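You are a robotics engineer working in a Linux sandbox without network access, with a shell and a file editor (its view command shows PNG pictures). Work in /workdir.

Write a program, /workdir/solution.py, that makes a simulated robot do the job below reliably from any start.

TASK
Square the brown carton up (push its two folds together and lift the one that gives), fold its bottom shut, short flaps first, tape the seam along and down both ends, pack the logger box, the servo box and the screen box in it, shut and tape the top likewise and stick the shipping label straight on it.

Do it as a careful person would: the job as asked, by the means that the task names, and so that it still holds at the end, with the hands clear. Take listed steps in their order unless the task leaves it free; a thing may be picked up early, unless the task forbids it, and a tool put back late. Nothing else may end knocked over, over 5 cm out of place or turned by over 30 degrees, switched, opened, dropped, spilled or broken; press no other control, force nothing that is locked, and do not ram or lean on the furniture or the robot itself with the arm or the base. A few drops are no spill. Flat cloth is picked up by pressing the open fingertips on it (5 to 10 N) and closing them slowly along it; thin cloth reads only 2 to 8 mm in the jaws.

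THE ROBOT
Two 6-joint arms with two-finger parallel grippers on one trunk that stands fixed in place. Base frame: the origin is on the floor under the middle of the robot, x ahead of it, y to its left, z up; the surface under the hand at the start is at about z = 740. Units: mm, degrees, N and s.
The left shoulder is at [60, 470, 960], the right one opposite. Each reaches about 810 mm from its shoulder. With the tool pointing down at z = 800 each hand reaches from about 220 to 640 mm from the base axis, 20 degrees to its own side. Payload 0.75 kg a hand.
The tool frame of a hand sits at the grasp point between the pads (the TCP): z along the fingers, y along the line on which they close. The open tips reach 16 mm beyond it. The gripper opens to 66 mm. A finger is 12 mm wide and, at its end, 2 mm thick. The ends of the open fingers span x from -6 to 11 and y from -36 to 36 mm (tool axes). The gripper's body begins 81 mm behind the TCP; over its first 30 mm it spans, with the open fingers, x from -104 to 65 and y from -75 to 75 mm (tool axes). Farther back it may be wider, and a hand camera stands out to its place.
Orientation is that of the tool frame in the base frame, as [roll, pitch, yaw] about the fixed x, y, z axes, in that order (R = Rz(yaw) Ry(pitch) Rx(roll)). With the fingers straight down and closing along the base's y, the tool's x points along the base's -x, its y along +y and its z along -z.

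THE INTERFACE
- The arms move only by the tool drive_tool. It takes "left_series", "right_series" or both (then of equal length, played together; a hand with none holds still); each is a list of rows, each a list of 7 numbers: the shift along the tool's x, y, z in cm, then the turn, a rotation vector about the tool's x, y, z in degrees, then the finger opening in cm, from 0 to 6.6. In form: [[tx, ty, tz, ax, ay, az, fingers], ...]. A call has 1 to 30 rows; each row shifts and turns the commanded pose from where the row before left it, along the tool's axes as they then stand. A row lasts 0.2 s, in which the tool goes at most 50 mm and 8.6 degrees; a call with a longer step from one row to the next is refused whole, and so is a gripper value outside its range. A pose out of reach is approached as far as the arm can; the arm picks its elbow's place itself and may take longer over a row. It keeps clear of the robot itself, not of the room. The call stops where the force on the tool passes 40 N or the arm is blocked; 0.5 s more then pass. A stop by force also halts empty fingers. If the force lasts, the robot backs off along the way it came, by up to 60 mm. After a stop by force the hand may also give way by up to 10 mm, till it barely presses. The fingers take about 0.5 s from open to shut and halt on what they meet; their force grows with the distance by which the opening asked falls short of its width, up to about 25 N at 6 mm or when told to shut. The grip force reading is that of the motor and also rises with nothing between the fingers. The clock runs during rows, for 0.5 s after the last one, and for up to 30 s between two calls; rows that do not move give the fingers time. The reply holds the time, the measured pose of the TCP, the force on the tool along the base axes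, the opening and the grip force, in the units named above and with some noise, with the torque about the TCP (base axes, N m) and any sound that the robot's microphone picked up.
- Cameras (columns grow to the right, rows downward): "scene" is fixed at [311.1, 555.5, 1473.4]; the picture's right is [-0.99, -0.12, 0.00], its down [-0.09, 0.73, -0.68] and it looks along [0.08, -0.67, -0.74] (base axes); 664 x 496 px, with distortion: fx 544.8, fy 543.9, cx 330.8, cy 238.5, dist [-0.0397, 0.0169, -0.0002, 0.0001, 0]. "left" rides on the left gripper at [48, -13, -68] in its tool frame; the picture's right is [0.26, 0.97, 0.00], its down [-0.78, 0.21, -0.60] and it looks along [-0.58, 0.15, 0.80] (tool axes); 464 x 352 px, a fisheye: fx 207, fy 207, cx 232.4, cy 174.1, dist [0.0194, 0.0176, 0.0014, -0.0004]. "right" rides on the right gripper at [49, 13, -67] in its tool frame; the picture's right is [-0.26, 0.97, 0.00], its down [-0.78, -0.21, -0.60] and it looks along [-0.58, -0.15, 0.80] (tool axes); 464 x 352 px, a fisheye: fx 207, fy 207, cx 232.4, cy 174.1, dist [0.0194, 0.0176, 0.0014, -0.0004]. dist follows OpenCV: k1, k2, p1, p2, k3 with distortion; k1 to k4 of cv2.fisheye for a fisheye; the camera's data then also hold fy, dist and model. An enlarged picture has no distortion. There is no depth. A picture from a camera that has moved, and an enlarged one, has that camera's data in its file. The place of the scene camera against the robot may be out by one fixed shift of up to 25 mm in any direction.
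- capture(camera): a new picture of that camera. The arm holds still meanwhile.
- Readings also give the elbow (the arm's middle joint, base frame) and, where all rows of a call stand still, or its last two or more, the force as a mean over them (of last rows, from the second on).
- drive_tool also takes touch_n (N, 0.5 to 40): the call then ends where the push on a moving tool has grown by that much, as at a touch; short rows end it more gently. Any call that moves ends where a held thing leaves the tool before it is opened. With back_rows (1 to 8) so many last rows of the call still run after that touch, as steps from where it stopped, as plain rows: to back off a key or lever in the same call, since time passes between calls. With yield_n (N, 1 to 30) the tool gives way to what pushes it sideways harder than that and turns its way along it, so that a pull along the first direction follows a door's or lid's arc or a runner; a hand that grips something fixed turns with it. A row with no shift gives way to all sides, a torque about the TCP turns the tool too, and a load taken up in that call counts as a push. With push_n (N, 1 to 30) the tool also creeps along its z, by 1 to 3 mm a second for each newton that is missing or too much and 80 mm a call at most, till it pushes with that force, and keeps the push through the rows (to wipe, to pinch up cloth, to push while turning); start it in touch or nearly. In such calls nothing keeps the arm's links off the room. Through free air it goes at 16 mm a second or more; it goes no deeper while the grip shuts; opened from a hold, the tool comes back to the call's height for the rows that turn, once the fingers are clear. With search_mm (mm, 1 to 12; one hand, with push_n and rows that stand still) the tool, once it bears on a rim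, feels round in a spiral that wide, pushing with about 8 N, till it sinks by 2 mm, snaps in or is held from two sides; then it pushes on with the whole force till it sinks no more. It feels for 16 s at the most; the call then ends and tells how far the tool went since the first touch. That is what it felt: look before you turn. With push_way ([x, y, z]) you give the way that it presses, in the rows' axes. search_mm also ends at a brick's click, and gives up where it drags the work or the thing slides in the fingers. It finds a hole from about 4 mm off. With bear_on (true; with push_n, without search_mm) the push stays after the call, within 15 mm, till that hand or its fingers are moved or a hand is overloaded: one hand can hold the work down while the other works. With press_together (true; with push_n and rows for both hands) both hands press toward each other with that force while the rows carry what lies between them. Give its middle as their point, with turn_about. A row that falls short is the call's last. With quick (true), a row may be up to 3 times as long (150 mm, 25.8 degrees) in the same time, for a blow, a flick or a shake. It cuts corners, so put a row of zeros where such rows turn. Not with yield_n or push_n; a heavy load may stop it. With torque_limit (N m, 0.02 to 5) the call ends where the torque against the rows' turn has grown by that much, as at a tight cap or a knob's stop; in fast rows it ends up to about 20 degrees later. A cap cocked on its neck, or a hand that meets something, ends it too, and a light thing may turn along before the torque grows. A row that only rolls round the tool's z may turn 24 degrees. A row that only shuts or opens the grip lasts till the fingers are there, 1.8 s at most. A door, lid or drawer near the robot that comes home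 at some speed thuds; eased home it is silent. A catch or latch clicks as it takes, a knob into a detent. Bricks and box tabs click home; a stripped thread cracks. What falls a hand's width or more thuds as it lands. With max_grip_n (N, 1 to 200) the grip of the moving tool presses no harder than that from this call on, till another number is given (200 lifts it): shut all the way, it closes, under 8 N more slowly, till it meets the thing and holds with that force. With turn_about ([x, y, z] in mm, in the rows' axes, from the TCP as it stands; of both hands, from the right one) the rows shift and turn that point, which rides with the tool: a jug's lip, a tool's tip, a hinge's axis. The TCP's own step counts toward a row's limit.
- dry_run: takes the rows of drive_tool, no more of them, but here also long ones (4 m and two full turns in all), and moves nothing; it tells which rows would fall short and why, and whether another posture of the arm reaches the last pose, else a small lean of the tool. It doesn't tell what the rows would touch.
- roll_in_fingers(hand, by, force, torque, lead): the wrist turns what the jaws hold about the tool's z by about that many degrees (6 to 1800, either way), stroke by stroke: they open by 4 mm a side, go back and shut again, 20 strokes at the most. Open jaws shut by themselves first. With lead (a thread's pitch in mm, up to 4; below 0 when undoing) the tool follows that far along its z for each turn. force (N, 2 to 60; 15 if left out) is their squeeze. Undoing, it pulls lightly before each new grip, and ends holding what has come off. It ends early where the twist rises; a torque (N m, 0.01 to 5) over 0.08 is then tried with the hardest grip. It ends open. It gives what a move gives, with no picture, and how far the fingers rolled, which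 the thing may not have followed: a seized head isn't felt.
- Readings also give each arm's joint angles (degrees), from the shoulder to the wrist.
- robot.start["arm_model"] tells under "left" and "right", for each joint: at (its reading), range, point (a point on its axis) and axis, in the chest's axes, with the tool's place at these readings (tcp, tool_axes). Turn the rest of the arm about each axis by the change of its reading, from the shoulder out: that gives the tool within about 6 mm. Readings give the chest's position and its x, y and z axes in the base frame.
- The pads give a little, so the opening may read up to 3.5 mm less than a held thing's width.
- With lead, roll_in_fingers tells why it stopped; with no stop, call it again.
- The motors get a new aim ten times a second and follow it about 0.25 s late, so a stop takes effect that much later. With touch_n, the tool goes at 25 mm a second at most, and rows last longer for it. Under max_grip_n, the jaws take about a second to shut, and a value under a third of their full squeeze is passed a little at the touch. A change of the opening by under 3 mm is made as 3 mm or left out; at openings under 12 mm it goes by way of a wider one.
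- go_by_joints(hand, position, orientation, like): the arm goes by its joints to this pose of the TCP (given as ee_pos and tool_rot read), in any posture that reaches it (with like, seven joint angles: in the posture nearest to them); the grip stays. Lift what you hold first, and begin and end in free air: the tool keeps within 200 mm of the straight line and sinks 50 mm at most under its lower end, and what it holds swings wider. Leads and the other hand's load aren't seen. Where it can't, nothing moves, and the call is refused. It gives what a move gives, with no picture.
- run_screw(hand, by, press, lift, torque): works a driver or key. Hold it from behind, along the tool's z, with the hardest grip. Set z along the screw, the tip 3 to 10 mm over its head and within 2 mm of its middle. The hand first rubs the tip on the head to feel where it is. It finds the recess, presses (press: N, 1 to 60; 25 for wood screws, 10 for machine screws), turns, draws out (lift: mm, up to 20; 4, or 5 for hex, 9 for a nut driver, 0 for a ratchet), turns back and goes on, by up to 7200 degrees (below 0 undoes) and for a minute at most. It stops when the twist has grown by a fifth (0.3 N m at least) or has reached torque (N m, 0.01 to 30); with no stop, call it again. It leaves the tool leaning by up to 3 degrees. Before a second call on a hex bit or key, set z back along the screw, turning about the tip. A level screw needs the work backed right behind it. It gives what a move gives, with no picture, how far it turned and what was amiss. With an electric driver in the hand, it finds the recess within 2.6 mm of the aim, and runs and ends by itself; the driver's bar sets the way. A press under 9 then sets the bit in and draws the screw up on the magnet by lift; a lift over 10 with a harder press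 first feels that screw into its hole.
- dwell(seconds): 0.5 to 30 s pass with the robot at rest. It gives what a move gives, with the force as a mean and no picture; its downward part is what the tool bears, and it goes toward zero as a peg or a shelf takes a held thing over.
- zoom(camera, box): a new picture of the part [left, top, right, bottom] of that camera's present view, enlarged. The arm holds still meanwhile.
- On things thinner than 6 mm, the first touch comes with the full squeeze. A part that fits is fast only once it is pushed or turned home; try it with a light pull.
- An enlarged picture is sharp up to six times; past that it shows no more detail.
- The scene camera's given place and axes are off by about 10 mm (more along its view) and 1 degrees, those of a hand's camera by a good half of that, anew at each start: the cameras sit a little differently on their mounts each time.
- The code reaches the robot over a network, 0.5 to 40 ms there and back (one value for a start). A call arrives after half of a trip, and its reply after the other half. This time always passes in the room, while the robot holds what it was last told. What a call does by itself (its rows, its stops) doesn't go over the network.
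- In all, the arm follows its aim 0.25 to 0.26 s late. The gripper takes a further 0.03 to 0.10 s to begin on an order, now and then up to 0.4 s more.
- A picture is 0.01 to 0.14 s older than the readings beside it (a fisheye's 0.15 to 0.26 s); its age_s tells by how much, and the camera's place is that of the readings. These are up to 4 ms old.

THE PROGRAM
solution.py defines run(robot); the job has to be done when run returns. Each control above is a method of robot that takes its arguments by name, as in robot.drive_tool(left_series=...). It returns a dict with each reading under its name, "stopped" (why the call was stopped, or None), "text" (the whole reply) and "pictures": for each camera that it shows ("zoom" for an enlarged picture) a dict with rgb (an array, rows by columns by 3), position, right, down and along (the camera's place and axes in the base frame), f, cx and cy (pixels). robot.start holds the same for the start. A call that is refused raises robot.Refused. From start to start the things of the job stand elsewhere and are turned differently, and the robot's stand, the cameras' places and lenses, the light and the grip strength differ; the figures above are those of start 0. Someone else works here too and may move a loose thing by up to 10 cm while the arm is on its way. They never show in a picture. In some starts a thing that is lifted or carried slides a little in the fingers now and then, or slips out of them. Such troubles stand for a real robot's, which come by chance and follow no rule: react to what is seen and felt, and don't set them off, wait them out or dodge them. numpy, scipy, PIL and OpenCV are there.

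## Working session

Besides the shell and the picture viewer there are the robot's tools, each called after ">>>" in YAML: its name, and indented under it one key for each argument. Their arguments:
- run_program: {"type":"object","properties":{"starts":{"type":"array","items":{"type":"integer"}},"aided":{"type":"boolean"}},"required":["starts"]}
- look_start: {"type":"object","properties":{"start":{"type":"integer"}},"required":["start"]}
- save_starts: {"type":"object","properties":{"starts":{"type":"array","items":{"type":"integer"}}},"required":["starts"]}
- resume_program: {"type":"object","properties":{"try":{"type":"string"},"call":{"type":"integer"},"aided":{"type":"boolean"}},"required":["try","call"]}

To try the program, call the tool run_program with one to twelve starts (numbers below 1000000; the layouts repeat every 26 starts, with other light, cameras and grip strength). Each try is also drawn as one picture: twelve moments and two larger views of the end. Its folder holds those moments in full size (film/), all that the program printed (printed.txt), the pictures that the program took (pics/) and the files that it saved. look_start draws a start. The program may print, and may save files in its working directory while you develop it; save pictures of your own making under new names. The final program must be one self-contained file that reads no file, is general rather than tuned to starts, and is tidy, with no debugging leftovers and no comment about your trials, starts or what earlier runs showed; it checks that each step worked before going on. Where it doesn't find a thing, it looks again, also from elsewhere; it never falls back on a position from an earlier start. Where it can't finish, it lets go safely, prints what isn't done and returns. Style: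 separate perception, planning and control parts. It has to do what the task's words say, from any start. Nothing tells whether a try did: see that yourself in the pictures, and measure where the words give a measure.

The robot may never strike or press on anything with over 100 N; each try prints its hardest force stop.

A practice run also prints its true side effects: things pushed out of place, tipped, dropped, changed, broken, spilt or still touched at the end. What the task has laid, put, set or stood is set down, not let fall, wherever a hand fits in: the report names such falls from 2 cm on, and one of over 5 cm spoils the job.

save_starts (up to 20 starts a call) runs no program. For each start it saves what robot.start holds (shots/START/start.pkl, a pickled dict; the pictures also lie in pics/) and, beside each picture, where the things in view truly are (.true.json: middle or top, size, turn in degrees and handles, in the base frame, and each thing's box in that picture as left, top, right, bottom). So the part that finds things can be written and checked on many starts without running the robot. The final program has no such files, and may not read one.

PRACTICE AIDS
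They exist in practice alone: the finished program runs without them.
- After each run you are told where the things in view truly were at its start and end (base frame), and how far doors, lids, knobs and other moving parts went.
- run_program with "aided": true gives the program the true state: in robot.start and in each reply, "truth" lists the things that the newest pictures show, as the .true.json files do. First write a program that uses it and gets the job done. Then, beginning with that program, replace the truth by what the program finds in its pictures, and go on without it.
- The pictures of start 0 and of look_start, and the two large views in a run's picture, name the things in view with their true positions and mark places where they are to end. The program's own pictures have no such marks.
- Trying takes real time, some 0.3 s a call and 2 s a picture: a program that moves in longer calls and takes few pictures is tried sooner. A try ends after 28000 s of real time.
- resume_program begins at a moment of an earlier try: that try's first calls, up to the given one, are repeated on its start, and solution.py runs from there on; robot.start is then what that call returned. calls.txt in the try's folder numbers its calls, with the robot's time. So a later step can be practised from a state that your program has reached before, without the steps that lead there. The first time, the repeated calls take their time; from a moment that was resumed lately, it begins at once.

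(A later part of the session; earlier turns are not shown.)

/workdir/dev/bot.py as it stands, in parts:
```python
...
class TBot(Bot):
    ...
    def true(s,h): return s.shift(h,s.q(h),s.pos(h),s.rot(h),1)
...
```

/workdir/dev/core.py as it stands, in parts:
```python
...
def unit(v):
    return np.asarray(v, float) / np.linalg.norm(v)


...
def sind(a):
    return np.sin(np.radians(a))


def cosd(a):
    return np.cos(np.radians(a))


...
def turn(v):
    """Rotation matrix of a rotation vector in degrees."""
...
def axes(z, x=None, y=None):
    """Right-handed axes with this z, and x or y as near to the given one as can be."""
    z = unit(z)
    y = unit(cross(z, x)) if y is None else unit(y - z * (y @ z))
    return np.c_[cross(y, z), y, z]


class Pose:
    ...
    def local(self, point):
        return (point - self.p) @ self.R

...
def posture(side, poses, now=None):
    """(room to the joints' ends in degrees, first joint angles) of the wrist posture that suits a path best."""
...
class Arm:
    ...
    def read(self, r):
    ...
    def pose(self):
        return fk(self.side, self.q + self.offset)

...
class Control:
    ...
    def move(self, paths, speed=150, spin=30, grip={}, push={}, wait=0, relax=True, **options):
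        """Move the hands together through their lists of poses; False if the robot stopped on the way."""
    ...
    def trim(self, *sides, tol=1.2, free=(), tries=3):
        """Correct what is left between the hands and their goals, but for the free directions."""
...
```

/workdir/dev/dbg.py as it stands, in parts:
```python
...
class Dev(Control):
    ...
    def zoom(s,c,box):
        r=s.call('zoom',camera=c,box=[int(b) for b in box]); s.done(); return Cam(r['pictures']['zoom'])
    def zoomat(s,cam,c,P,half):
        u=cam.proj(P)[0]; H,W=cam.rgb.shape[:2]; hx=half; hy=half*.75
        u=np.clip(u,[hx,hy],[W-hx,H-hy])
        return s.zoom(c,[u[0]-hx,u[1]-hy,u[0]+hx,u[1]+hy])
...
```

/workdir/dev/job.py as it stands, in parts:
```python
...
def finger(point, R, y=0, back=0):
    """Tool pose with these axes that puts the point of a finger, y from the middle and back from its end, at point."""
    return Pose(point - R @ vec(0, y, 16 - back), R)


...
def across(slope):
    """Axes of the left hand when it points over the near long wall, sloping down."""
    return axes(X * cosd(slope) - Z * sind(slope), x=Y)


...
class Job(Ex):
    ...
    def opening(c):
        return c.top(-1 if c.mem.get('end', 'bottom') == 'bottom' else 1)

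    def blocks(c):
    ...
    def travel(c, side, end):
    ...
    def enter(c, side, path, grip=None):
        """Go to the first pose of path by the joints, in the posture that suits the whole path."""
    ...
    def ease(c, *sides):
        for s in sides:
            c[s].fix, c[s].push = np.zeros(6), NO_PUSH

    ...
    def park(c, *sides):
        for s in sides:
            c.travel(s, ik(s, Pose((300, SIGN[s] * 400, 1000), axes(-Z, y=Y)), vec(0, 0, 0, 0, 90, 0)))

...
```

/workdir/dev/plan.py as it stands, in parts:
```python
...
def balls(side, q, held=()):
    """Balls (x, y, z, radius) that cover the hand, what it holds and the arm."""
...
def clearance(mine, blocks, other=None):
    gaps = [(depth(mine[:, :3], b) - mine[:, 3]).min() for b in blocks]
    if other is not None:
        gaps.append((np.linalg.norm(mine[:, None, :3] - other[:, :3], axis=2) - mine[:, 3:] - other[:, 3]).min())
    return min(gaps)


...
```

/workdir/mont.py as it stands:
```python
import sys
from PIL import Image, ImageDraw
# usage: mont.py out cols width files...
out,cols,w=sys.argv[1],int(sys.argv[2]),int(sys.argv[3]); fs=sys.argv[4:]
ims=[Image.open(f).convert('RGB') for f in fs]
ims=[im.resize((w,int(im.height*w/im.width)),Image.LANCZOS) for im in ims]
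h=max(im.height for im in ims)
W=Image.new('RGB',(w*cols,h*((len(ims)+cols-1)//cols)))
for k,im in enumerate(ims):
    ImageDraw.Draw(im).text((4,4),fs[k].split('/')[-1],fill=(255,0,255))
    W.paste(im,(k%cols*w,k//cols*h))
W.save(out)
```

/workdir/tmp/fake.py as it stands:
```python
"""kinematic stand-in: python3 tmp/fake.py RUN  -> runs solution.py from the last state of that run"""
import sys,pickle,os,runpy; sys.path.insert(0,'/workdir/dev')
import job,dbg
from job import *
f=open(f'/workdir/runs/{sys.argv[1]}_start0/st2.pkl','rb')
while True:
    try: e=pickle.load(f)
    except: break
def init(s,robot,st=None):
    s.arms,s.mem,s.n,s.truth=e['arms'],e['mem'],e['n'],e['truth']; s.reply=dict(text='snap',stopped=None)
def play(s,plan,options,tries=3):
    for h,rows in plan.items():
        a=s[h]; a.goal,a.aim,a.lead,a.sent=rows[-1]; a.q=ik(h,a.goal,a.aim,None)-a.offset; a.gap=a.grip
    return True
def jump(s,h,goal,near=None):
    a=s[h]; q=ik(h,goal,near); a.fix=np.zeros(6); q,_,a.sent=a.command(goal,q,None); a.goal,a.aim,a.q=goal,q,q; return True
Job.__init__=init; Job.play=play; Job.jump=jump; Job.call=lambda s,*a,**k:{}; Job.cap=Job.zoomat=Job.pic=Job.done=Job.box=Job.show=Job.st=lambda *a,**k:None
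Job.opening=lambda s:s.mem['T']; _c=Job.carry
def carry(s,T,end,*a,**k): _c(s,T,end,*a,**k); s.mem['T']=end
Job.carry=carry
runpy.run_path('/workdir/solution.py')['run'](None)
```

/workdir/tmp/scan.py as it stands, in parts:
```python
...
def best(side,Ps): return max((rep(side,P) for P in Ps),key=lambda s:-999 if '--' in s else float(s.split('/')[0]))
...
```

```bash
cd /workdir; python - <<'E'
import json,glob
for s in range(26):
    T={}
    for f in glob.glob(f'shots/{s}/**/*.true.json',recursive=True):
        for t in json.load(open(f))['things']: T[t['name']]=t
    a,b=T.get('label feeder'),T.get('shipping label'); g=T.get('red tape gun'); c=T.get('brown carton')
    print(s,a and (a['centre'][:2],a['yaw']),'gun',g and (g['centre'][:2],g['yaw']),'carton',c and (c['centre'][:2],c['yaw']),*[(n[:2],T[n]['centre'][:2],T[n]['yaw']) for n in ('logger box','servo box','screen box') if n in T])
E
cat > solution.py <<'E'
import sys; sys.path.insert(0,'/workdir/dev')
from job import *
def run(robot):
    c=Job(robot,0); c.cap('scene'); t=c.T('shipping label'); 
    T=Pose(t['centre'],turn(Z*(t['yaw']+90)))
    for eye,at in (((-170,0,60),(-40,0,-5)),((-120,120,40),(-40,0,-5))):
        eye,at=T.at(eye),T.at(at); best=[]
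        for h in SIDES:
            cz = unit(vec(-.58, .15 * SIGN[h], .8)); M = Pose((48, -13 * SIGN[h], -68), axes(cz, x=vec(.26 * SIGN[h], .97, 0)))
            for r in range(0, 360, 20):
                P = Pose(eye, axes(at - eye, x=Y) @ turn(Z * r)) @ M.inv(); m,q=posture(h,[P])
                if m>0 and clearance(balls(h,q),c.blocks())>5: best.append((m,q,h))
        if not best: print('none'); continue
        m,q,h=max(best,key=lambda b:b[0]); print(h,m,q)
        c.park(SIDES[h=='left']); c.travel(h,q); cam=c.cap(h); c.zoomat(cam,h,at,90)
    sc=c.cap('scene'); c.zoomat(sc,'scene',T.p,55)
E
```

```text
0 ([565.0, -320.0], -87.0) gun ([458.0, -501.0], 3.0) carton ([324.0, -44.0], -94.0) ('lo', [542.0, 143.0], -27.0) ('se', [605.0, -196.0], 141.0) ('sc', [520.0, -31.0], 75.0)
1 ([628.0, -254.0], -72.0) gun ([548.0, -480.0], 13.0) carton ([347.0, -39.0], -81.0) ('lo', [364.0, 184.0], -50.0) ('se', [584.0, 179.0], -78.0) ('sc', [569.0, -72.0], -10.0)
2 ([656.0, -343.0], -84.0) gun ([432.0, -519.0], -2.0) carton ([377.0, -108.0], -84.0) ('lo', [562.0, 185.0], 179.0) ('se', [381.0, 85.0], -163.0) ('sc', [584.0, -85.0], -15.0)
3 ([656.0, -380.0], -90.0) gun ([449.0, -546.0], 10.0) carton ([415.0, -155.0], -90.0) ('lo', [556.0, 28.0], -103.0) ('se', [569.0, 125.0], 154.0) ('sc', [627.0, -256.0], -9.0)
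4 ([651.0, -249.0], -108.0) gun ([497.0, -474.0], -11.0) carton ([371.0, -70.0], -66.0) ('lo', [365.0, 207.0], 55.0) ('se', [574.0, 119.0], 179.0) ('sc', [638.0, -90.0], -134.0)
5 ([588.0, -313.0], -98.0) gun ([451.0, -471.0], -3.0) carton ([393.0, -117.0], -103.0) ('lo', [413.0, 154.0], 134.0) ('se', [567.0, 37.0], 65.0) ('sc', [604.0, -144.0], 43.0)
6 ([606.0, -430.0], -90.0) gun ([385.0, -601.0], 3.0) carton None ('lo', [458.0, 80.0], -72.0) ('se', [581.0, -155.0], -5.0) ('sc', [552.0, -281.0], -129.0)
7 ([654.0, -233.0], -84.0) gun ([498.0, -458.0], 16.0) carton ([371.0, -67.0], -81.0) ('lo', [454.0, 226.0], 148.0) ('se', [647.0, 112.0], 126.0) ('sc', [565.0, 6.0], -163.0)
8 ([635.0, -235.0], -118.0) gun None carton ([423.0, -112.0], -89.0) ('lo', [317.0, 213.0], 15.0) ('se', [456.0, 180.0], -87.0) ('sc', [608.0, 67.0], -126.0)
9 ([656.0, -280.0], -90.0) gun ([449.0, -446.0], 10.0) carton None ('lo', [611.0, 29.0], -148.0) ('se', [583.0, 161.0], 103.0) ('sc', [674.0, -129.0], -108.0)
10 ([647.0, -347.0], -83.0) gun ([454.0, -506.0], 3.0) carton ([343.0, -50.0], -76.0) ('lo', [610.0, 100.0], 110.0) ('se', [591.0, -210.0], -102.0) ('sc', [599.0, -87.0], 175.0)
11 None gun ([442.0, -580.0], 2.0) carton ([395.0, -150.0], -51.0) ('lo', [448.0, 79.0], -79.0) ('se', [322.0, 131.0], -38.0) ('sc', [634.0, -120.0], 149.0)
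12 ([590.0, -295.0], -71.0) gun ([493.0, -520.0], 9.0) carton None ('lo', [338.0, 125.0], -104.0) ('se', [603.0, 108.0], -154.0) ('sc', [590.0, -15.0], -20.0)
13 ([637.0, -280.0], -85.0) gun ([460.0, -550.0], 35.0) carton ([400.0, -186.0], -104.0) ('lo', [416.0, 98.0], 150.0) ('se', [609.0, 55.0], -127.0) ('sc', [640.0, -103.0], -38.0)
14 ([616.0, -325.0], -97.0) gun None carton None ('lo', [601.0, -39.0], 56.0) ('se', [397.0, 181.0], -157.0) ('sc', [576.0, -185.0], 62.0)
15 ([656.0, -280.0], -90.0) gun ([449.0, -446.0], 10.0) carton ([415.0, -55.0], -90.0) ('lo', [383.0, 202.0], 121.0) ('se', [609.0, 54.0], 152.0) ('sc', [606.0, -82.0], 96.0)
16 ([650.0, -246.0], -110.0) gun None carton ([372.0, -62.0], -97.0) ('lo', [290.0, 148.0], 3.0) ('se', [522.0, 178.0], 8.0) ('sc', [393.0, 137.0], -15.0)
17 ([656.0, -280.0], -90.0) gun ([449.0, -446.0], 10.0) carton ([381.0, -7.0], -92.0) ('lo', [356.0, 210.0], 100.0) ('se', [581.0, 150.0], -161.0) ('sc', [608.0, -150.0], 102.0)
18 None gun None carton ([341.0, -55.0], -80.0) ('lo', [324.0, 138.0], 53.0) ('se', [438.0, 222.0], -1.0) ('sc', [613.0, -155.0], 171.0)
19 ([656.0, -380.0], -90.0) gun ([449.0, -546.0], 10.0) carton ([415.0, -155.0], -90.0) ('lo', [391.0, 125.0], 120.0) ('se', [565.0, 136.0], -87.0) ('sc', [508.0, 47.0], -75.0)
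20 ([589.0, -248.0], -79.0) gun None carton ([283.0, -27.0], -87.0) ('lo', [581.0, -31.0], -145.0) ('se', [449.0, 152.0], -84.0) ('sc', [583.0, 135.0], 21.0)
21 ([514.0, -267.0], -96.0) gun ([468.0, -452.0], -15.0) carton ([294.0, 29.0], -103.0) ('lo', [526.0, 27.0], 50.0) ('se', [462.0, -126.0], 115.0) ('sc', [450.0, 213.0], -43.0)
22 ([643.0, -230.0], -98.0) gun None carton None ('lo', [370.0, 219.0], 5.0) ('se', [304.0, 68.0], 176.0) ('sc', [539.0, 197.0], -100.0)
23 ([627.0, -243.0], -92.0) gun ([547.0, -490.0], 7.0) carton ([378.0, -71.0], -76.0) ('lo', [322.0, 121.0], 113.0) ('se', [583.0, -35.0], 80.0) ('sc', [492.0, 116.0], 35.0)
24 ([604.0, -311.0], -91.0) gun ([418.0, -528.0], 20.0) carton ([365.0, -117.0], -75.0) ('lo', [387.0, 172.0], 98.0) ('se', [543.0, 47.0], -124.0) ('sc', [612.0, -81.0], -92.0)
25 None gun ([427.0, -425.0], 12.0) carton None ('lo', [417.0, 166.0], 20.0) ('se', [611.0, 165.0], 10.0) ('sc', [639.0, -165.0], -5.0)
```

>>> run_program:
  starts: [0]
  aided: true

```text
start 0: the program ran to its end; ended at 9 s after 12 calls; force stops 0; side effects: none; picture: runs/091_start0/film.png
truly, at the start (base frame, mm): brown carton middle [324.0, -44.0, 742.0], turned -94.0 degrees; logger box middle [542.0, 143.0, 760.0], turned -27.0 degrees; brown carton inside top [284.0, -41.0, 818.0], turned -94.0 degrees; servo box middle [605.0, -196.0, 757.0], turned 141.0 degrees; screen box middle [520.0, -31.0, 755.0], turned 75.0 degrees; shipping label middle [539.0, -321.0, 815.0], turned -87.0 degrees; brown carton back top flap middle [396.0, -200.0, 751.0], turned to 0.0 degrees (shut 90.0, open 0.0); brown carton back wall middle [312.0, -194.0, 751.0], turned to 178.0 degrees (shut 90.0, open 0.0); brown carton back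 bottom flap middle [229.0, -187.0, 751.0], turned to 0.0 degrees (shut 90.0, open 0.0); brown carton front top flap middle [407.0, -51.0, 742.0], turned to 0.0 degrees (shut 90.0, open 0.0); label feeder middle [565.0, -320.0, 777.0], turned -87.0 degrees; brown carton left top flap middle [406.0, -15.0, 748.0], turned to 0.0 degrees (shut 90.0, open 0.0); brown carton left wall middle [327.0, -9.0, 748.0], turned to 2.0 degrees (shut 90.0, open 0.0); brown carton front bottom flap middle [240.0, -38.0, 742.0], turned to 0.0 degrees (shut 90.0, open 0.0); brown carton left bottom flap middle [247.0, -3.0, 748.0], turned to 0.0 degrees (shut 90.0, open 0.0); red tape gun middle [458.0, -501.0, 769.0], turned 3.0 degrees
truly, at the end (base frame, mm): brown carton middle [324.0, -44.0, 742.0], turned -94.0 degrees; logger box middle [542.0, 143.0, 760.0], turned -27.0 degrees; brown carton inside top [284.0, -41.0, 818.0], turned -94.0 degrees; servo box middle [605.0, -196.0, 757.0], turned 141.0 degrees; screen box middle [520.0, -31.0, 755.0], turned 75.0 degrees; shipping label middle [539.0, -321.0, 815.0], turned -87.0 degrees; label feeder middle [565.0, -320.0, 777.0], turned -87.0 degrees; brown carton back top flap middle [396.0, -200.0, 751.0], turned to 0.0 degrees (shut 90.0, open 0.0); brown carton back wall middle [312.0, -194.0, 751.0], turned to 178.0 degrees (shut 90.0, open 0.0); red tape gun middle [458.0, -501.0, 769.0], turned 3.0 degrees; brown carton front top flap middle [407.0, -51.0, 742.0], turned to 0.0 degrees (shut 90.0, open 0.0); brown carton back bottom flap middle [229.0, -187.0, 751.0], turned to 0.0 degrees (shut 90.0, open 0.0); brown carton left top flap middle [406.0, -15.0, 748.0], turned to 0.0 degrees (shut 90.0, open 0.0);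 brown carton left wall middle [327.0, -9.0, 748.0], turned to 2.0 degrees (shut 90.0, open 0.0); brown carton front bottom flap middle [240.0, -38.0, 742.0], turned to 0.0 degrees (shut 90.0, open 0.0); brown carton left bottom flap middle [247.0, -3.0, 748.0], turned to 0.0 degrees (shut 90.0, open 0.0)
truly, parts that move: brown carton back top flap turns from 90 (shut) to 0 (open) degrees: 0 at the start, 0 to 0 on the way, 0 at the end; brown carton back wall turns from 90 (shut) to 0 (open) degrees: 178 at the start, 178 to 178 on the way, 178 at the end; brown carton back bottom flap turns from 90 (shut) to 0 (open) degrees: 0 at the start, 0 to 0 on the way, 0 at the end; brown carton front top flap turns from 90 (shut) to 0 (open) degrees: 0 at the start, 0 to 0 on the way, 0 at the end; brown carton left top flap turns from 90 (shut) to 0 (open) degrees: 0 at the start, 0 to 0 on the way, 0 at the end; brown carton left wall turns from 90 (shut) to 0 (open) degrees: 2 at the start, 2 to 2 on the way, 2 at the end; brown carton front bottom flap turns from 90 (shut) to 0 (open) degrees: 0 at the start, 0 to 0 on the way, 0 at the end; brown carton left bottom flap turns from 90 (shut) to 0 (open) degrees: 0 at the start, 0 to 0 on the way, 0 at the end
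right 53.42597279073049 [ 31.5  15.8 122.3 -48.7  31.5  41.3]
   travel left 1 1 hops [ 16.3 -19.4 121.6  -0.   77.8  16.3]
   travel right 1 1 hops [ 31.5  15.8 122.3 -48.7  31.5  41.3]
right 42.9787771836422 [ 43.5  25.9 116.2 106.4 -43.7 -15. ]
   travel left 1 1 hops [ 16.3 -19.4 121.6  -0.   77.8  16.3]
   travel right 2 2 hops [ 43.5  25.9 116.2 106.4 -43.7 -15. ]
```

```bash
cd /workdir; ls runs/091_start0/pics/*.png; python mont.py tmp/m.png 3 500 $(ls runs/091_start0/pics/*.png | tail -6)
```

```text
runs/091_start0/pics/000_left.png
runs/091_start0/pics/000_right.png
runs/091_start0/pics/000_scene.png
runs/091_start0/pics/001_scene.png
runs/091_start0/pics/004_right.png
runs/091_start0/pics/005_zoom.png
runs/091_start0/pics/010_right.png
runs/091_start0/pics/011_zoom.png
runs/091_start0/pics/012_scene.png
runs/091_start0/pics/013_zoom.png
```

View /workdir/tmp/m.png

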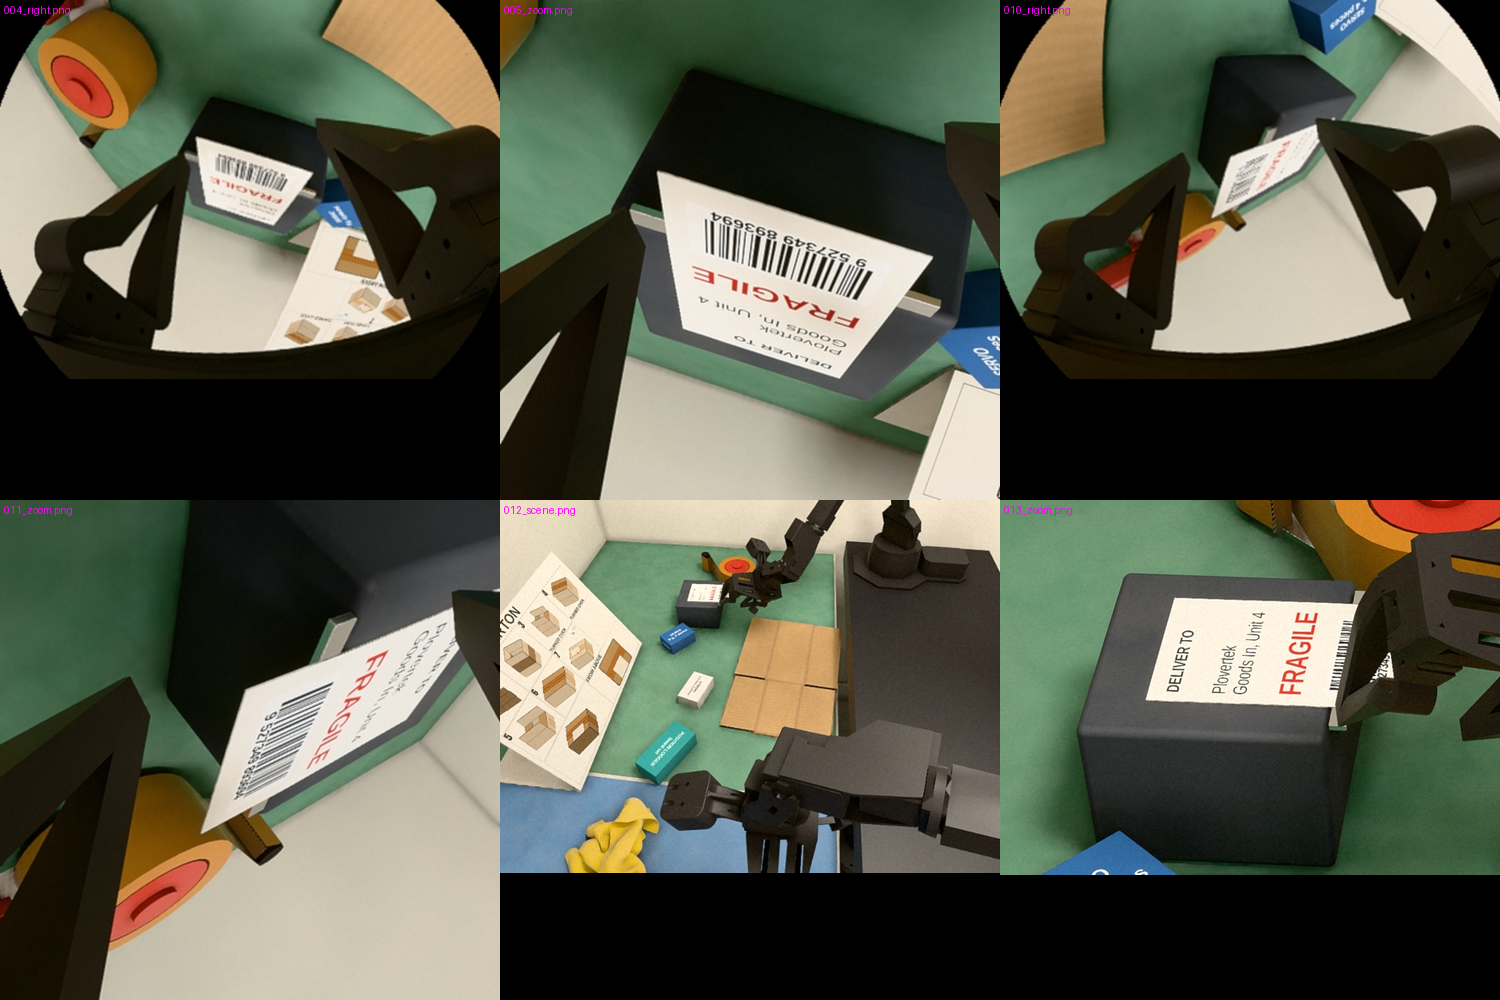

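```bash
cd /workdir; cat > solution.py <<'E'
import sys; sys.path.insert(0,'/workdir/dev')
from job import *
def run(robot):
    c=Job(robot,0); c.park('left'); sc=c.cap('scene'); c.zoom('scene',[80,130,200,220]); c.zoom('scene',[60,210,200,315]); t=c.T('shipping label'); 
    T=Pose(t['centre'],turn(Z*(t['yaw']+90))); R=c['right']
    def lab(tag):
        sc=c.cap('scene'); t=c.T('shipping label'); print(tag,t,f0(R.pose.local(vec(*t['centre']))),R.gap,R.squeeze,f0(R.force)); c.zoomat(sc,'scene',R.pose.at(0,0,30),75)
    g=T@finger(vec(-57+17,0,0),axes(X*cosd(10)-Z*sind(10),x=Y))
    c.enter('right',[g-T.R[:,0]*50+Z*20,g,g+Z*60],24)
    c.move(dict(right=g-T.R[:,0]*30)); c.trim('right'); c.move(dict(right=g),speed=40); c.trim('right'); lab('at')
    c.move(dict(right=None),grip=dict(right=0),wait=5); lab('shut')
    c.move(dict(right=g+Z*10),speed=30); lab('up10')
    c.move(dict(right=g+Z*25-T.R[:,0]*30),speed=30); lab('up25')
    c.move(dict(right=g+Z*70-T.R[:,0]*100),speed=50); lab('off'); c.cap('right')
E
python tmp/fake.py 091_start0 2>&1 | tail -5
```

```text
Traceback (most recent call last):
  File "/workdir/tmp/fake.py", line 5, in <module>
    f=open(f'/workdir/runs/{sys.argv[1]}_start0/st2.pkl','rb')
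FileNotFoundError: [Errno 2] No such file or directory: '/workdir/runs/091_start0_start0/st2.pkl'
```

>>> run_program:
  starts: [0]
  aided: true

```text
start 0: the program ran to its end; ended at 22 s after 27 calls; force stops 0; side effects: parcel label is still touched; picture: runs/092_start0/film.png
truly, at the start (base frame, mm): brown carton middle [324.0, -44.0, 742.0], turned -94.0 degrees; logger box middle [542.0, 143.0, 760.0], turned -27.0 degrees; brown carton inside top [284.0, -41.0, 818.0], turned -94.0 degrees; servo box middle [605.0, -196.0, 757.0], turned 141.0 degrees; screen box middle [520.0, -31.0, 755.0], turned 75.0 degrees; shipping label middle [539.0, -321.0, 815.0], turned -87.0 degrees; brown carton back top flap middle [396.0, -200.0, 751.0], turned to 0.0 degrees (shut 90.0, open 0.0); brown carton back wall middle [312.0, -194.0, 751.0], turned to 178.0 degrees (shut 90.0, open 0.0); brown carton back bottom flap middle [229.0, -187.0, 751.0], turned to 0.0 degrees (shut 90.0, open 0.0); brown carton front top flap middle [407.0, -51.0, 742.0], turned to 0.0 degrees (shut 90.0, open 0.0); label feeder middle [565.0, -320.0, 777.0], turned -87.0 degrees; brown carton left top flap middle [406.0, -15.0, 748.0], turned to 0.0 degrees (shut 90.0, open 0.0); brown carton left wall middle [327.0, -9.0, 748.0], turned to 2.0 degrees (shut 90.0, open 0.0); brown carton front bottom flap middle [240.0, -38.0, 742.0], turned to 0.0 degrees (shut 90.0, open 0.0); brown carton left bottom flap middle [247.0, -3.0, 748.0], turned to 0.0 degrees (shut 90.0, open 0.0); red tape gun middle [458.0, -501.0, 769.0], turned 3.0 degrees
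truly, at the end (base frame, mm): brown carton middle [324.0, -44.0, 742.0], turned -94.0 degrees; logger box middle [542.0, 143.0, 760.0], turned -27.0 degrees; brown carton inside top [284.0, -41.0, 818.0], turned -94.0 degrees; servo box middle [605.0, -196.0, 757.0], turned 141.0 degrees; screen box middle [520.0, -31.0, 755.0], turned 75.0 degrees; shipping label middle [434.0, -327.0, 866.0], turned -87.0 degrees; brown carton back top flap middle [396.0, -200.0, 751.0], turned to 0.0 degrees (shut 90.0, open 0.0); brown carton back wall middle [312.0, -194.0, 751.0], turned to 178.0 degrees (shut 90.0, open 0.0); label feeder middle [565.0, -320.0, 777.0], turned -87.0 degrees; red tape gun middle [458.0, -501.0, 769.0], turned 3.0 degrees; brown carton back bottom flap middle [229.0, -187.0, 751.0], turned to 0.0 degrees (shut 90.0, open 0.0); brown carton front top flap middle [407.0, -51.0, 742.0], turned to 0.0 degrees (shut 90.0, open 0.0); brown carton left top flap middle [406.0, -15.0, 748.0], turned to 0.0 degrees (shut 90.0, open 0.0); brown carton left wall middle [327.0, -9.0, 748.0], turned to 2.0 degrees (shut 90.0, open 0.0); brown carton front bottom flap middle [240.0, -38.0, 742.0], turned to 0.0 degrees (shut 90.0, open 0.0); yellow cloth middle [577.0, 343.0, 763.0], its own corners [[670.0, 352.0, 741.0], [631.0, 289.0, 741.0], [522.0, 301.0, 741.0], [547.0, 438.0, 750.0]], 22% lying open
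truly, parts that move: brown carton back top flap turns from 90 (shut) to 0 (open) degrees: 0 at the start, 0 to 0 on the way, 0 at the end; brown carton back wall turns from 90 (shut) to 0 (open) degrees: 178 at the start, 178 to 178 on the way, 178 at the end; brown carton back bottom flap turns from 90 (shut) to 0 (open) degrees: 0 at the start, 0 to 0 on the way, 0 at the end; brown carton front top flap turns from 90 (shut) to 0 (open) degrees: 0 at the start, 0 to 0 on the way, 0 at the end; brown carton left top flap turns from 90 (shut) to 0 (open) degrees: 0 at the start, 0 to 0 on the way, 0 at the end; brown carton left wall turns from 90 (shut) to 0 (open) degrees: 2 at the start, 2 to 2 on the way, 2 at the end; brown carton front bottom flap turns from 90 (shut) to 0 (open) degrees: 0 at the start, 0 to 0 on the way, 0 at the end; brown carton left bottom flap turns from 90 (shut) to 0 (open) degrees: 0 at the start, 0 to 0 on the way, 0 at the end
   travel left 1 1 hops [ 16.3 -19.4 121.6  -0.   77.8  16.3]
   room 24   travel right 2 2 hops [ 37.   34.7 145.   34.  -79.8  89.9]
at {'name': 'shipping label', 'centre': [539.0, -321.0, 815.0], 'size': [76.0, 114.0, 0.0], 'yaw': -87.0, 'tilt': 0, 'foot_top_z': [814.0, 816.0]} [-0 6 55] 24.3 0.0 [1 1 -2]
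shut {'name': 'shipping label', 'centre': [539.0, -321.0, 818.0], 'size': [76.0, 114.0, 0.0], 'yaw': -87.0, 'tilt': 0, 'foot_top_z': [815.0, 821.0]} [0 5 55] 0.1 24.2 [-5 -2 1]
up10 {'name': 'shipping label', 'centre': [539.0, -321.0, 821.0], 'size': [76.0, 114.0, 0.0], 'yaw': -87.0, 'tilt': 6, 'foot_top_z': [815.0, 827.0]} [-0 4 55] 0.1 24.1 [-2 -1 -5]
up25 {'name': 'shipping label', 'centre': [508.0, -324.0, 829.0], 'size': [76.0, 114.0, 0.0], 'yaw': -87.0, 'tilt': 16, 'foot_top_z': [815.0, 843.0]} [-0 -5 56] 0.1 23.9 [-0 -1 -1]
off {'name': 'shipping label', 'centre': [434.0, -327.0, 866.0], 'size': [76.0, 114.0, 0.0], 'yaw': -87.0, 'tilt': 27, 'foot_top_z': [843.0, 888.0]} [-0 -12 53] 0.1 23.9 [1 2 -10]
```

```bash
cd /workdir; python mont.py tmp/m.png 3 500 $(ls runs/092_start0/pics/*zoom.png) $(ls runs/092_start0/pics/*right.png | tail -1)
```

```text
(no output)
```

View /workdir/tmp/m.png

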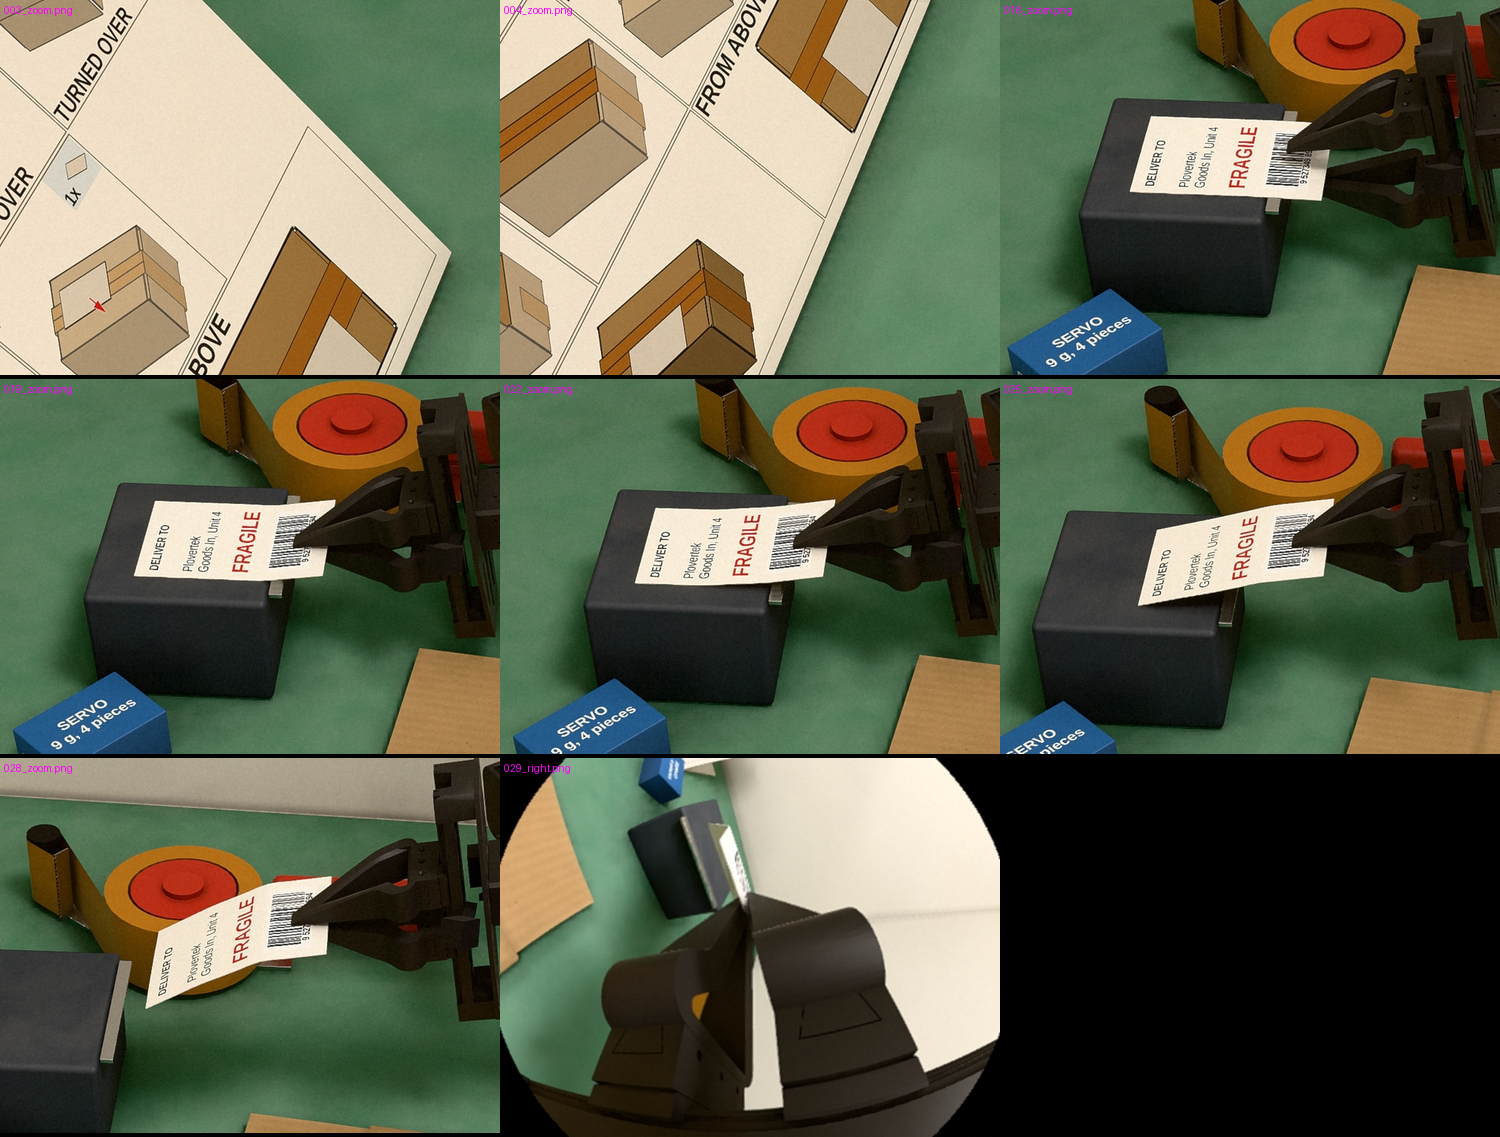

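```bash
cd /workdir
cat >> dev/job.py <<'E'

    def lab(c, tag, T=None, zoom=True):
        R = c['right']; sc = c.cap('scene'); t = c.T('shipping label'); p = vec(*t['centre'])
        print(f'[{c.n}]', tag, f1(T.local(p)) if T else p, t['yaw'], t['tilt'], t['foot_top_z'], [k for k in t if k not in ('name', 'centre', 'size', 'yaw', 'tilt', 'foot_top_z')], 'in hand', f0(R.pose.local(p)), R.gap, f0(R.force), f0(c['left'].force))
        if zoom: c.zoomat(sc, 'scene', p, 75)

    def take_label(c):
        c.cap('scene'); t = c.T('shipping label'); F = Pose(t['centre'], turn(Z * (t['yaw'] + 90)))
        g = F @ finger(vec(-40, 0, 0), axes(X * cosd(10) - Z * sind(10), x=Y)); back = -F.R[:, 0]
        c.enter('right', [g + back * 45 + Z * 20, g, g + Z * 100], 24)
        c.move(dict(right=g + back * 30)); c.trim('right'); c.move(dict(right=g), speed=40); c.trim('right')
        c.move(dict(right=None), grip=dict(right=0), wait=5)
        c.move(dict(right=[g + Z * 12, g + Z * 60 + back * 20, g + Z * 110 + back * 40]), speed=60)

    def stick_label(c, T, x=31):
        lay = lambda a, z, pitch: T @ finger(vec(x, a, z + 1.75), axes(Y * cosd(pitch) - Z * sind(pitch), x=-X))
        press = lambda a, z=0: T @ finger(vec(x, a, z + 1.75), axes(-Z * cosd(10) - Y * sind(10), x=-Y))
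        P = [lay(-32, 90, 10), lay(-32, 50, 10), lay(-34, 38, 12), lay(-38, 22, 20), lay(-41, 10, 25)]
        print(posture('right', P, c['right'].q), posture('right', P))
        c.mem['held'] = [(0, 0, 60, 45)]
        c.enter('right', P); c.mem['held'] = ()
        c.move(dict(right=P[1]), speed=60); c.trim('right'); c.lab('over', T)
        for p in P[2:]:
            c.move(dict(right=p), speed=30); c.trim('right', tries=1); c.lab('low', T)
        c.enter('left', [press(60, 110), press(38), press(-38)], 36)
        def dab(a):
            c.move(dict(left=press(a, 12)), speed=80); c.trim('left', tries=1)
            c.move(dict(left=press(a)), push=dict(left=(-9 * Z, 16 * Z)), speed=30, wait=3, relax=False)
        def lift(a):
            c.ease('left'); c.move(dict(left=press(a, 15)), speed=60)
        dab(38); c.lab('dab', T); lift(38); dab(5); c.lab('dab', T)
        c.move(dict(right=lay(-41, 12, 25)), grip=dict(right=10), wait=3); c.lab('open', T)
        c.move(dict(right=lay(-75, 12, 25)), speed=30); c.lab('out', T)
        c.move(dict(right=lay(-110, 70, 25)), speed=80); c.park('right')
        lift(5); c.lab('free', T); dab(-38); lift(-38); c.move(dict(left=press(0, 110))); c.park('left'); c.lab('end', T)
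E
cat > solution.py <<'E'
import sys; sys.path.insert(0,'/workdir/dev')
from job import *
def run(robot):
    c=Job(robot,0); T=c.opening()
    c.take_label(); c.lab('taken'); c.stick_label(T)
E
python tmp/fake.py 090 2>&1 | tail -25; tail -1 runs/090_start0/calls.txt
```

```text
   room 25   travel right 2 3 hops [ 36.2  34.7 144.2  33.4 -79.1  89.4]
[532] taken [ 539. -321.  815.] -87.0 0 [814.0, 816.0] [] in hand [0 -94 114] 0 [9 2 2] [3 -2 -0]
(np.float64(24.502279695585756), array([ 56.4,   9.2, 152.4,  15.3, -62.2,  85.1])) (np.float64(24.502279695585756), array([ 56.4,   9.2, 152.4,  15.3, -62.2,  85.1]))
   room 25   travel right 2 2 hops [ 56.4   9.2 152.4  15.3 -62.2  85.1]
[532] over [294.3 12.5 -17.7] -87.0 0 [814.0, 816.0] [] in hand [-263 -61 72] 0 [9 2 2] [3 -2 -0]
[532] low [294.3 12.5 -17.7] -87.0 0 [814.0, 816.0] [] in hand [-263 -47 73] 0 [9 2 2] [3 -2 -0]
[532] low [294.3 12.5 -17.7] -87.0 0 [814.0, 816.0] [] in hand [-263 -22 78] 0 [9 2 2] [3 -2 -0]
[532] low [294.3 12.5 -17.7] -87.0 0 [814.0, 816.0] [] in hand [-263 -4 77] 0 [9 2 2] [3 -2 -0]
   room -360Traceback (most recent call last):
  File "/workdir/tmp/fake.py", line 21, in <module>
    runpy.run_path('/workdir/solution.py')['run'](None)
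    ~~~~~~~~~~~~~~~~~~~~~~~~~~~~~~~~~~~~~~~~~~~~~^^^^^^
  File "/workdir/solution.py", line 5, in run
    c.take_label(); c.lab('taken'); c.stick_label(T)
                                    ~~~~~~~~~~~~~^^^
  File "/workdir/dev/job.py", line 318, in stick_label
    c.enter('left', [press(60, 110), press(38), press(-38)], 36)
    ~~~~~~~^^^^^^^^^^^^^^^^^^^^^^^^^^^^^^^^^^^^^^^^^^^^^^^^^^^^^
  File "/workdir/dev/job.py", line 80, in enter
    if room < 0: raise Failed(f'the {side} hand cannot reach {path[-1].p.round()}')
                 ^^^^^^^^^^^^^^^^^^^^^^^^^^^^^^^^^^^^^^^^^^^^^^^^^^^^^^^^^^^^^^^^^^
core.Failed: the left hand cannot reach [ 325. -160.  850.]
516 723.4 s capture
```

```bash
cd /workdir; python - <<'E'
s=open('dev/job.py').read()
s=s.replace("press = lambda a, z=0: T @ finger(vec(x, a, z + 1.75), axes(-Z * cosd(10) - Y * sind(10), x=-Y))","press = lambda a, z=0: T @ finger(vec(x, a, z + 2.5), turn(-25 * Z) @ across(42), -2)")
s=s.replace("c.enter('left', [press(60, 110), press(38), press(-38)], 36)","c.enter('left', [press(50, 80), press(38), press(-38)], 0)")
s=s.replace("def stick_label(c, T, x=31)","def stick_label(c, T, x=-31)")
open('dev/job.py','w').write(s)
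E
python tmp/fake.py 090 2>&1 | tail -15
```

```text
(np.float64(29.06877193906808), array([ 72. ,  11.4, 147.8,  33. , -62.1,  78.6])) (np.float64(29.06877193906808), array([ 72. ,  11.4, 147.8,  33. , -62.1,  78.6]))
   room 29   travel right 2 2 hops [ 72.   11.4 147.8  33.  -62.1  78.6]
[532] over [294.3 12.5 -17.7] -87.0 0 [814.0, 816.0] [] in hand [-325 -61 72] 0 [9 2 2] [3 -2 -0]
[532] low [294.3 12.5 -17.7] -87.0 0 [814.0, 816.0] [] in hand [-325 -47 73] 0 [9 2 2] [3 -2 -0]
[532] low [294.3 12.5 -17.7] -87.0 0 [814.0, 816.0] [] in hand [-325 -22 78] 0 [9 2 2] [3 -2 -0]
[532] low [294.3 12.5 -17.7] -87.0 0 [814.0, 816.0] [] in hand [-325 -4 77] 0 [9 2 2] [3 -2 -0]
   room 26   travel left 1 2 hops [  57.6   25.1   93.9 -141.6  -17.6   43. ]
[532] dab [294.3 12.5 -17.7] -87.0 0 [814.0, 816.0] [] in hand [-325 -4 77] 0 [9 2 2] [3 -2 -0]
[532] dab [294.3 12.5 -17.7] -87.0 0 [814.0, 816.0] [] in hand [-325 -4 77] 0 [9 2 2] [3 -2 -0]
[532] open [294.3 12.5 -17.7] -87.0 0 [814.0, 816.0] [] in hand [-325 -6 78] 10 [9 2 2] [3 -2 -0]
[532] out [294.3 12.5 -17.7] -87.0 0 [814.0, 816.0] [] in hand [-325 8 109] 10 [9 2 2] [3 -2 -0]
   travel right 2 3 hops [ 16.3 -19.4 121.6   0.   77.8  16.3]
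[532] free [294.3 12.5 -17.7] -87.0 0 [814.0, 816.0] [] in hand [-239 79 185] 10 [9 2 2] [3 -2 -0]
   travel left 1 2 hops [ 16.3 -19.4 121.6  -0.   77.8  16.3]
[532] end [294.3 12.5 -17.7] -87.0 0 [814.0, 816.0] [] in hand [-239 79 185] 10 [9 2 2] [3 -2 -0]
```

```bash
cd /workdir; sed -i 's/def stick_label(c, T, x=-31)/def stick_label(c, T, x=31)/; s/turn(-25 \* Z) @ across(42)/turn(-25 * Z) @ across(40)/' dev/job.py; python tmp/fake.py 090 2>&1 | grep -E "room|Fail"
```

```text
   room 25   travel right 2 3 hops [ 36.2  34.7 144.2  33.4 -79.1  89.4]
   room 25   travel right 2 2 hops [ 56.4   9.2 152.4  15.3 -62.2  85.1]
   room 21   travel left 1 1 hops [  56.2   35.5   76.9   34.    22.3 -132.5]
```

>>> resume_program:
  try: "090_start0"
  call: 516
  aided: true

```text
start 0: the program ran to its end; ended at 790 s after 67 calls; force stops 0; side effects: none; picture: runs/093_start0/film.png
truly, at the start (base frame, mm): brown carton middle [324.0, -44.0, 742.0], turned -94.0 degrees; logger box middle [542.0, 143.0, 760.0], turned -27.0 degrees; brown carton inside top [284.0, -41.0, 818.0], turned -94.0 degrees; servo box middle [605.0, -196.0, 757.0], turned 141.0 degrees; screen box middle [520.0, -31.0, 755.0], turned 75.0 degrees; shipping label middle [539.0, -321.0, 815.0], turned -87.0 degrees; brown carton back top flap middle [396.0, -200.0, 751.0], turned to 0.0 degrees (shut 90.0, open 0.0); brown carton back wall middle [312.0, -194.0, 751.0], turned to 178.0 degrees (shut 90.0, open 0.0); brown carton back bottom flap middle [229.0, -187.0, 751.0], turned to 0.0 degrees (shut 90.0, open 0.0); brown carton front top flap middle [407.0, -51.0, 742.0], turned to 0.0 degrees (shut 90.0, open 0.0); label feeder middle [565.0, -320.0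, 777.0], turned -87.0 degrees; brown carton left top flap middle [406.0, -15.0, 748.0], turned to 0.0 degrees (shut 90.0, open 0.0); brown carton left wall middle [327.0, -9.0, 748.0], turned to 2.0 degrees (shut 90.0, open 0.0); brown carton front bottom flap middle [240.0, -38.0, 742.0], turned to 0.0 degrees (shut 90.0, open 0.0); brown carton left bottom flap middle [247.0, -3.0, 748.0], turned to 0.0 degrees (shut 90.0, open 0.0); red tape gun middle [458.0, -501.0, 769.0], turned 3.0 degrees
truly, at the end (base frame, mm): brown carton middle [278.0, -57.0, 787.0], turned 43.0 degrees; screen box middle [321.0, -139.0, 801.0], turned -47.0 degrees; shipping label middle [352.0, -141.0, 835.0], turned -47.0 degrees; brown carton left top flap middle [276.0, -165.0, 829.0], turned to 89.7 degrees (shut 90.0, open 0.0); brown carton left wall middle [247.0, -190.0, 787.0], turned to 90.5 degrees (shut 90.0, open 0.0); brown carton back top flap middle [355.0, -143.0, 833.0], turned to 90.0 degrees (shut 90.0, open 0.0); red tape gun middle [461.0, -503.0, 769.0], turned 3.0 degrees; brown carton back wall middle [381.0, -172.0, 787.0], turned to 89.5 degrees (shut 90.0, open 0.0); brown carton front top flap middle [304.0, -85.0, 833.0], turned to 90.0 degrees (shut 90.0, open 0.0); label feeder middle [565.0, -320.0, 777.0], turned -87.0 degrees; yellow cloth middle [577.0, 343.0, 763.0], its own corners [[670.0, 352.0, 741.0], [631.0, 289.0, 741.0], [522.0, 301.0, 741.0], [547.0, 438.0, 750.0]], 22% lying open; brown carton right top flap middle [384.0, -64.0, 829.0], turned to 89.7 degrees (shut 90.0, open 0.0); brown carton front bottom flap middle [304.0, -85.0, 742.0], turned to 90.0 degrees (shut 90.0, open 0.0); brown carton right wall middle [412.0, -39.0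, 787.0], turned to 90.5 degrees (shut 90.0, open 0.0)
truly, parts that move: brown carton back top flap turns from 90 (shut) to 0 (open) degrees: 0 at the start, -1.4 to 90.3 on the way, 90 at the end; brown carton back wall turns from 90 (shut) to 0 (open) degrees: 178 at the start, 89.4 to 178 on the way, 89.5 at the end; brown carton back bottom flap turns from 90 (shut) to 0 (open) degrees: 0 at the start, 0 to 90 on the way, 90 at the end; brown carton front top flap turns from 90 (shut) to 0 (open) degrees: 0 at the start, 0 to 90.3 on the way, 90 at the end; brown carton left top flap turns from 90 (shut) to 0 (open) degrees: 0 at the start, 0 to 90 on the way, 89.7 at the end; brown carton left wall turns from 90 (shut) to 0 (open) degrees: 2 at the start, 2 to 90.6 on the way, 90.5 at the end; brown carton front bottom flap turns from 90 (shut) to 0 (open) degrees: 0 at the start, 0 to 90 on the way, 90 at the end; brown carton left bottom flap turns from 90 (shut) to 0 (open) degrees: 0 at the start, 0 to 89.7 on the way, 89.7 at the end
resumed; match 0.2 call 532
     box [330 -113 787] u[0.73, 0.68, 0.0] v[0.0, -0.0, 1.0] th90 bot(f,r,b,l) - - - - top 90 90 90 90 res 0.9
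   room 25   travel right 2 3 hops [ 36.2  34.7 144.2  33.4 -79.1  89.4]
[548] taken [ 494. -324.  904.] -87.0 27 [882.0, 927.0] [] in hand [-1 -14 53] 0.1 [1 -2 -6] [2 -0 -0]
(np.float64(24.509969984019023), array([ 56.4,   9.2, 152.4,  15.2, -62.2,  85.2])) (np.float64(24.509969984019023), array([ 56.4,   9.2, 152.4,  15.2, -62.2,  85.2]))
   room 25   travel right 2 2 hops [ 56.4   9.2 152.4  15.2 -62.2  85.2]
[553] over [34.3 3.4 32.3] -47.0 26 [842.0, 887.0] [] in hand [-4 -13 54] 0.1 [-1 1 1] [2 0 -0]
[557] low [32.9 1.9 23.3] -47.0 26 [835.0, 878.0] [] in hand [-3 -12 55] 0.1 [-1 -0 1] [2 0 0]
[561] low [35.0 1.3 15.3] -47.0 13 [835.0, 861.0] [] in hand [-3 7 56] 0.1 [2 -0 1] [2 -1 0]
[565] low [35.2 -1.5 10.3] -47.0 1 [835.0, 851.0] [] in hand [-3 15 52] 0.1 [1 2 -4] [2 -2 -1]
   room 21   travel left 1 1 hops [  56.2   35.4   76.9   34.    22.2 -132.4]
[571] dab [35.2 -1.5 10.3] -47.0 0 [835.0, 851.0] [] in hand [-3 15 53] 0.1 [3 2 -3] [2 -1 14]
[577] dab [35.2 -1.5 10.3] -47.0 0 [835.0, 851.0] [] in hand [-3 15 53] 0.1 [3 1 -3] [-4 6 15]
[580] open [35.2 -2.9 7.3] -47.0 0 [835.0, 845.0] [] in hand [-4 14 54] 10.0 [0 0 -5] [-3 6 14]
[583] out [35.2 -2.9 4.3] -47.0 0 [835.0, 838.0] [] in hand [-3 27 87] 9.8 [0 -2 -9] [-4 7 14]
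   travel right 2 3 hops [ 16.3 -19.4 121.6   0.   77.8  16.3]
[590] free [35.2 -2.9 2.3] -47.0 0 [835.0, 836.0] [] in hand [-54 257 166] 10.0 [-6 -0 -5] [-2 4 -1]
   travel left 1 1 hops [ 16.3 -19.4 121.6  -0.   77.8  16.3]
[598] end [35.2 -2.9 2.3] -47.0 0 [835.0, 836.0] [] in hand [-52 257 167] 10.0 [-3 -0 -2] [8 -4 2]
```

```bash
cd /workdir; python mont.py tmp/m.png 4 400 $(ls runs/093_start0/pics/*zoom.png | tail -11)
```

```text
(no output)
```

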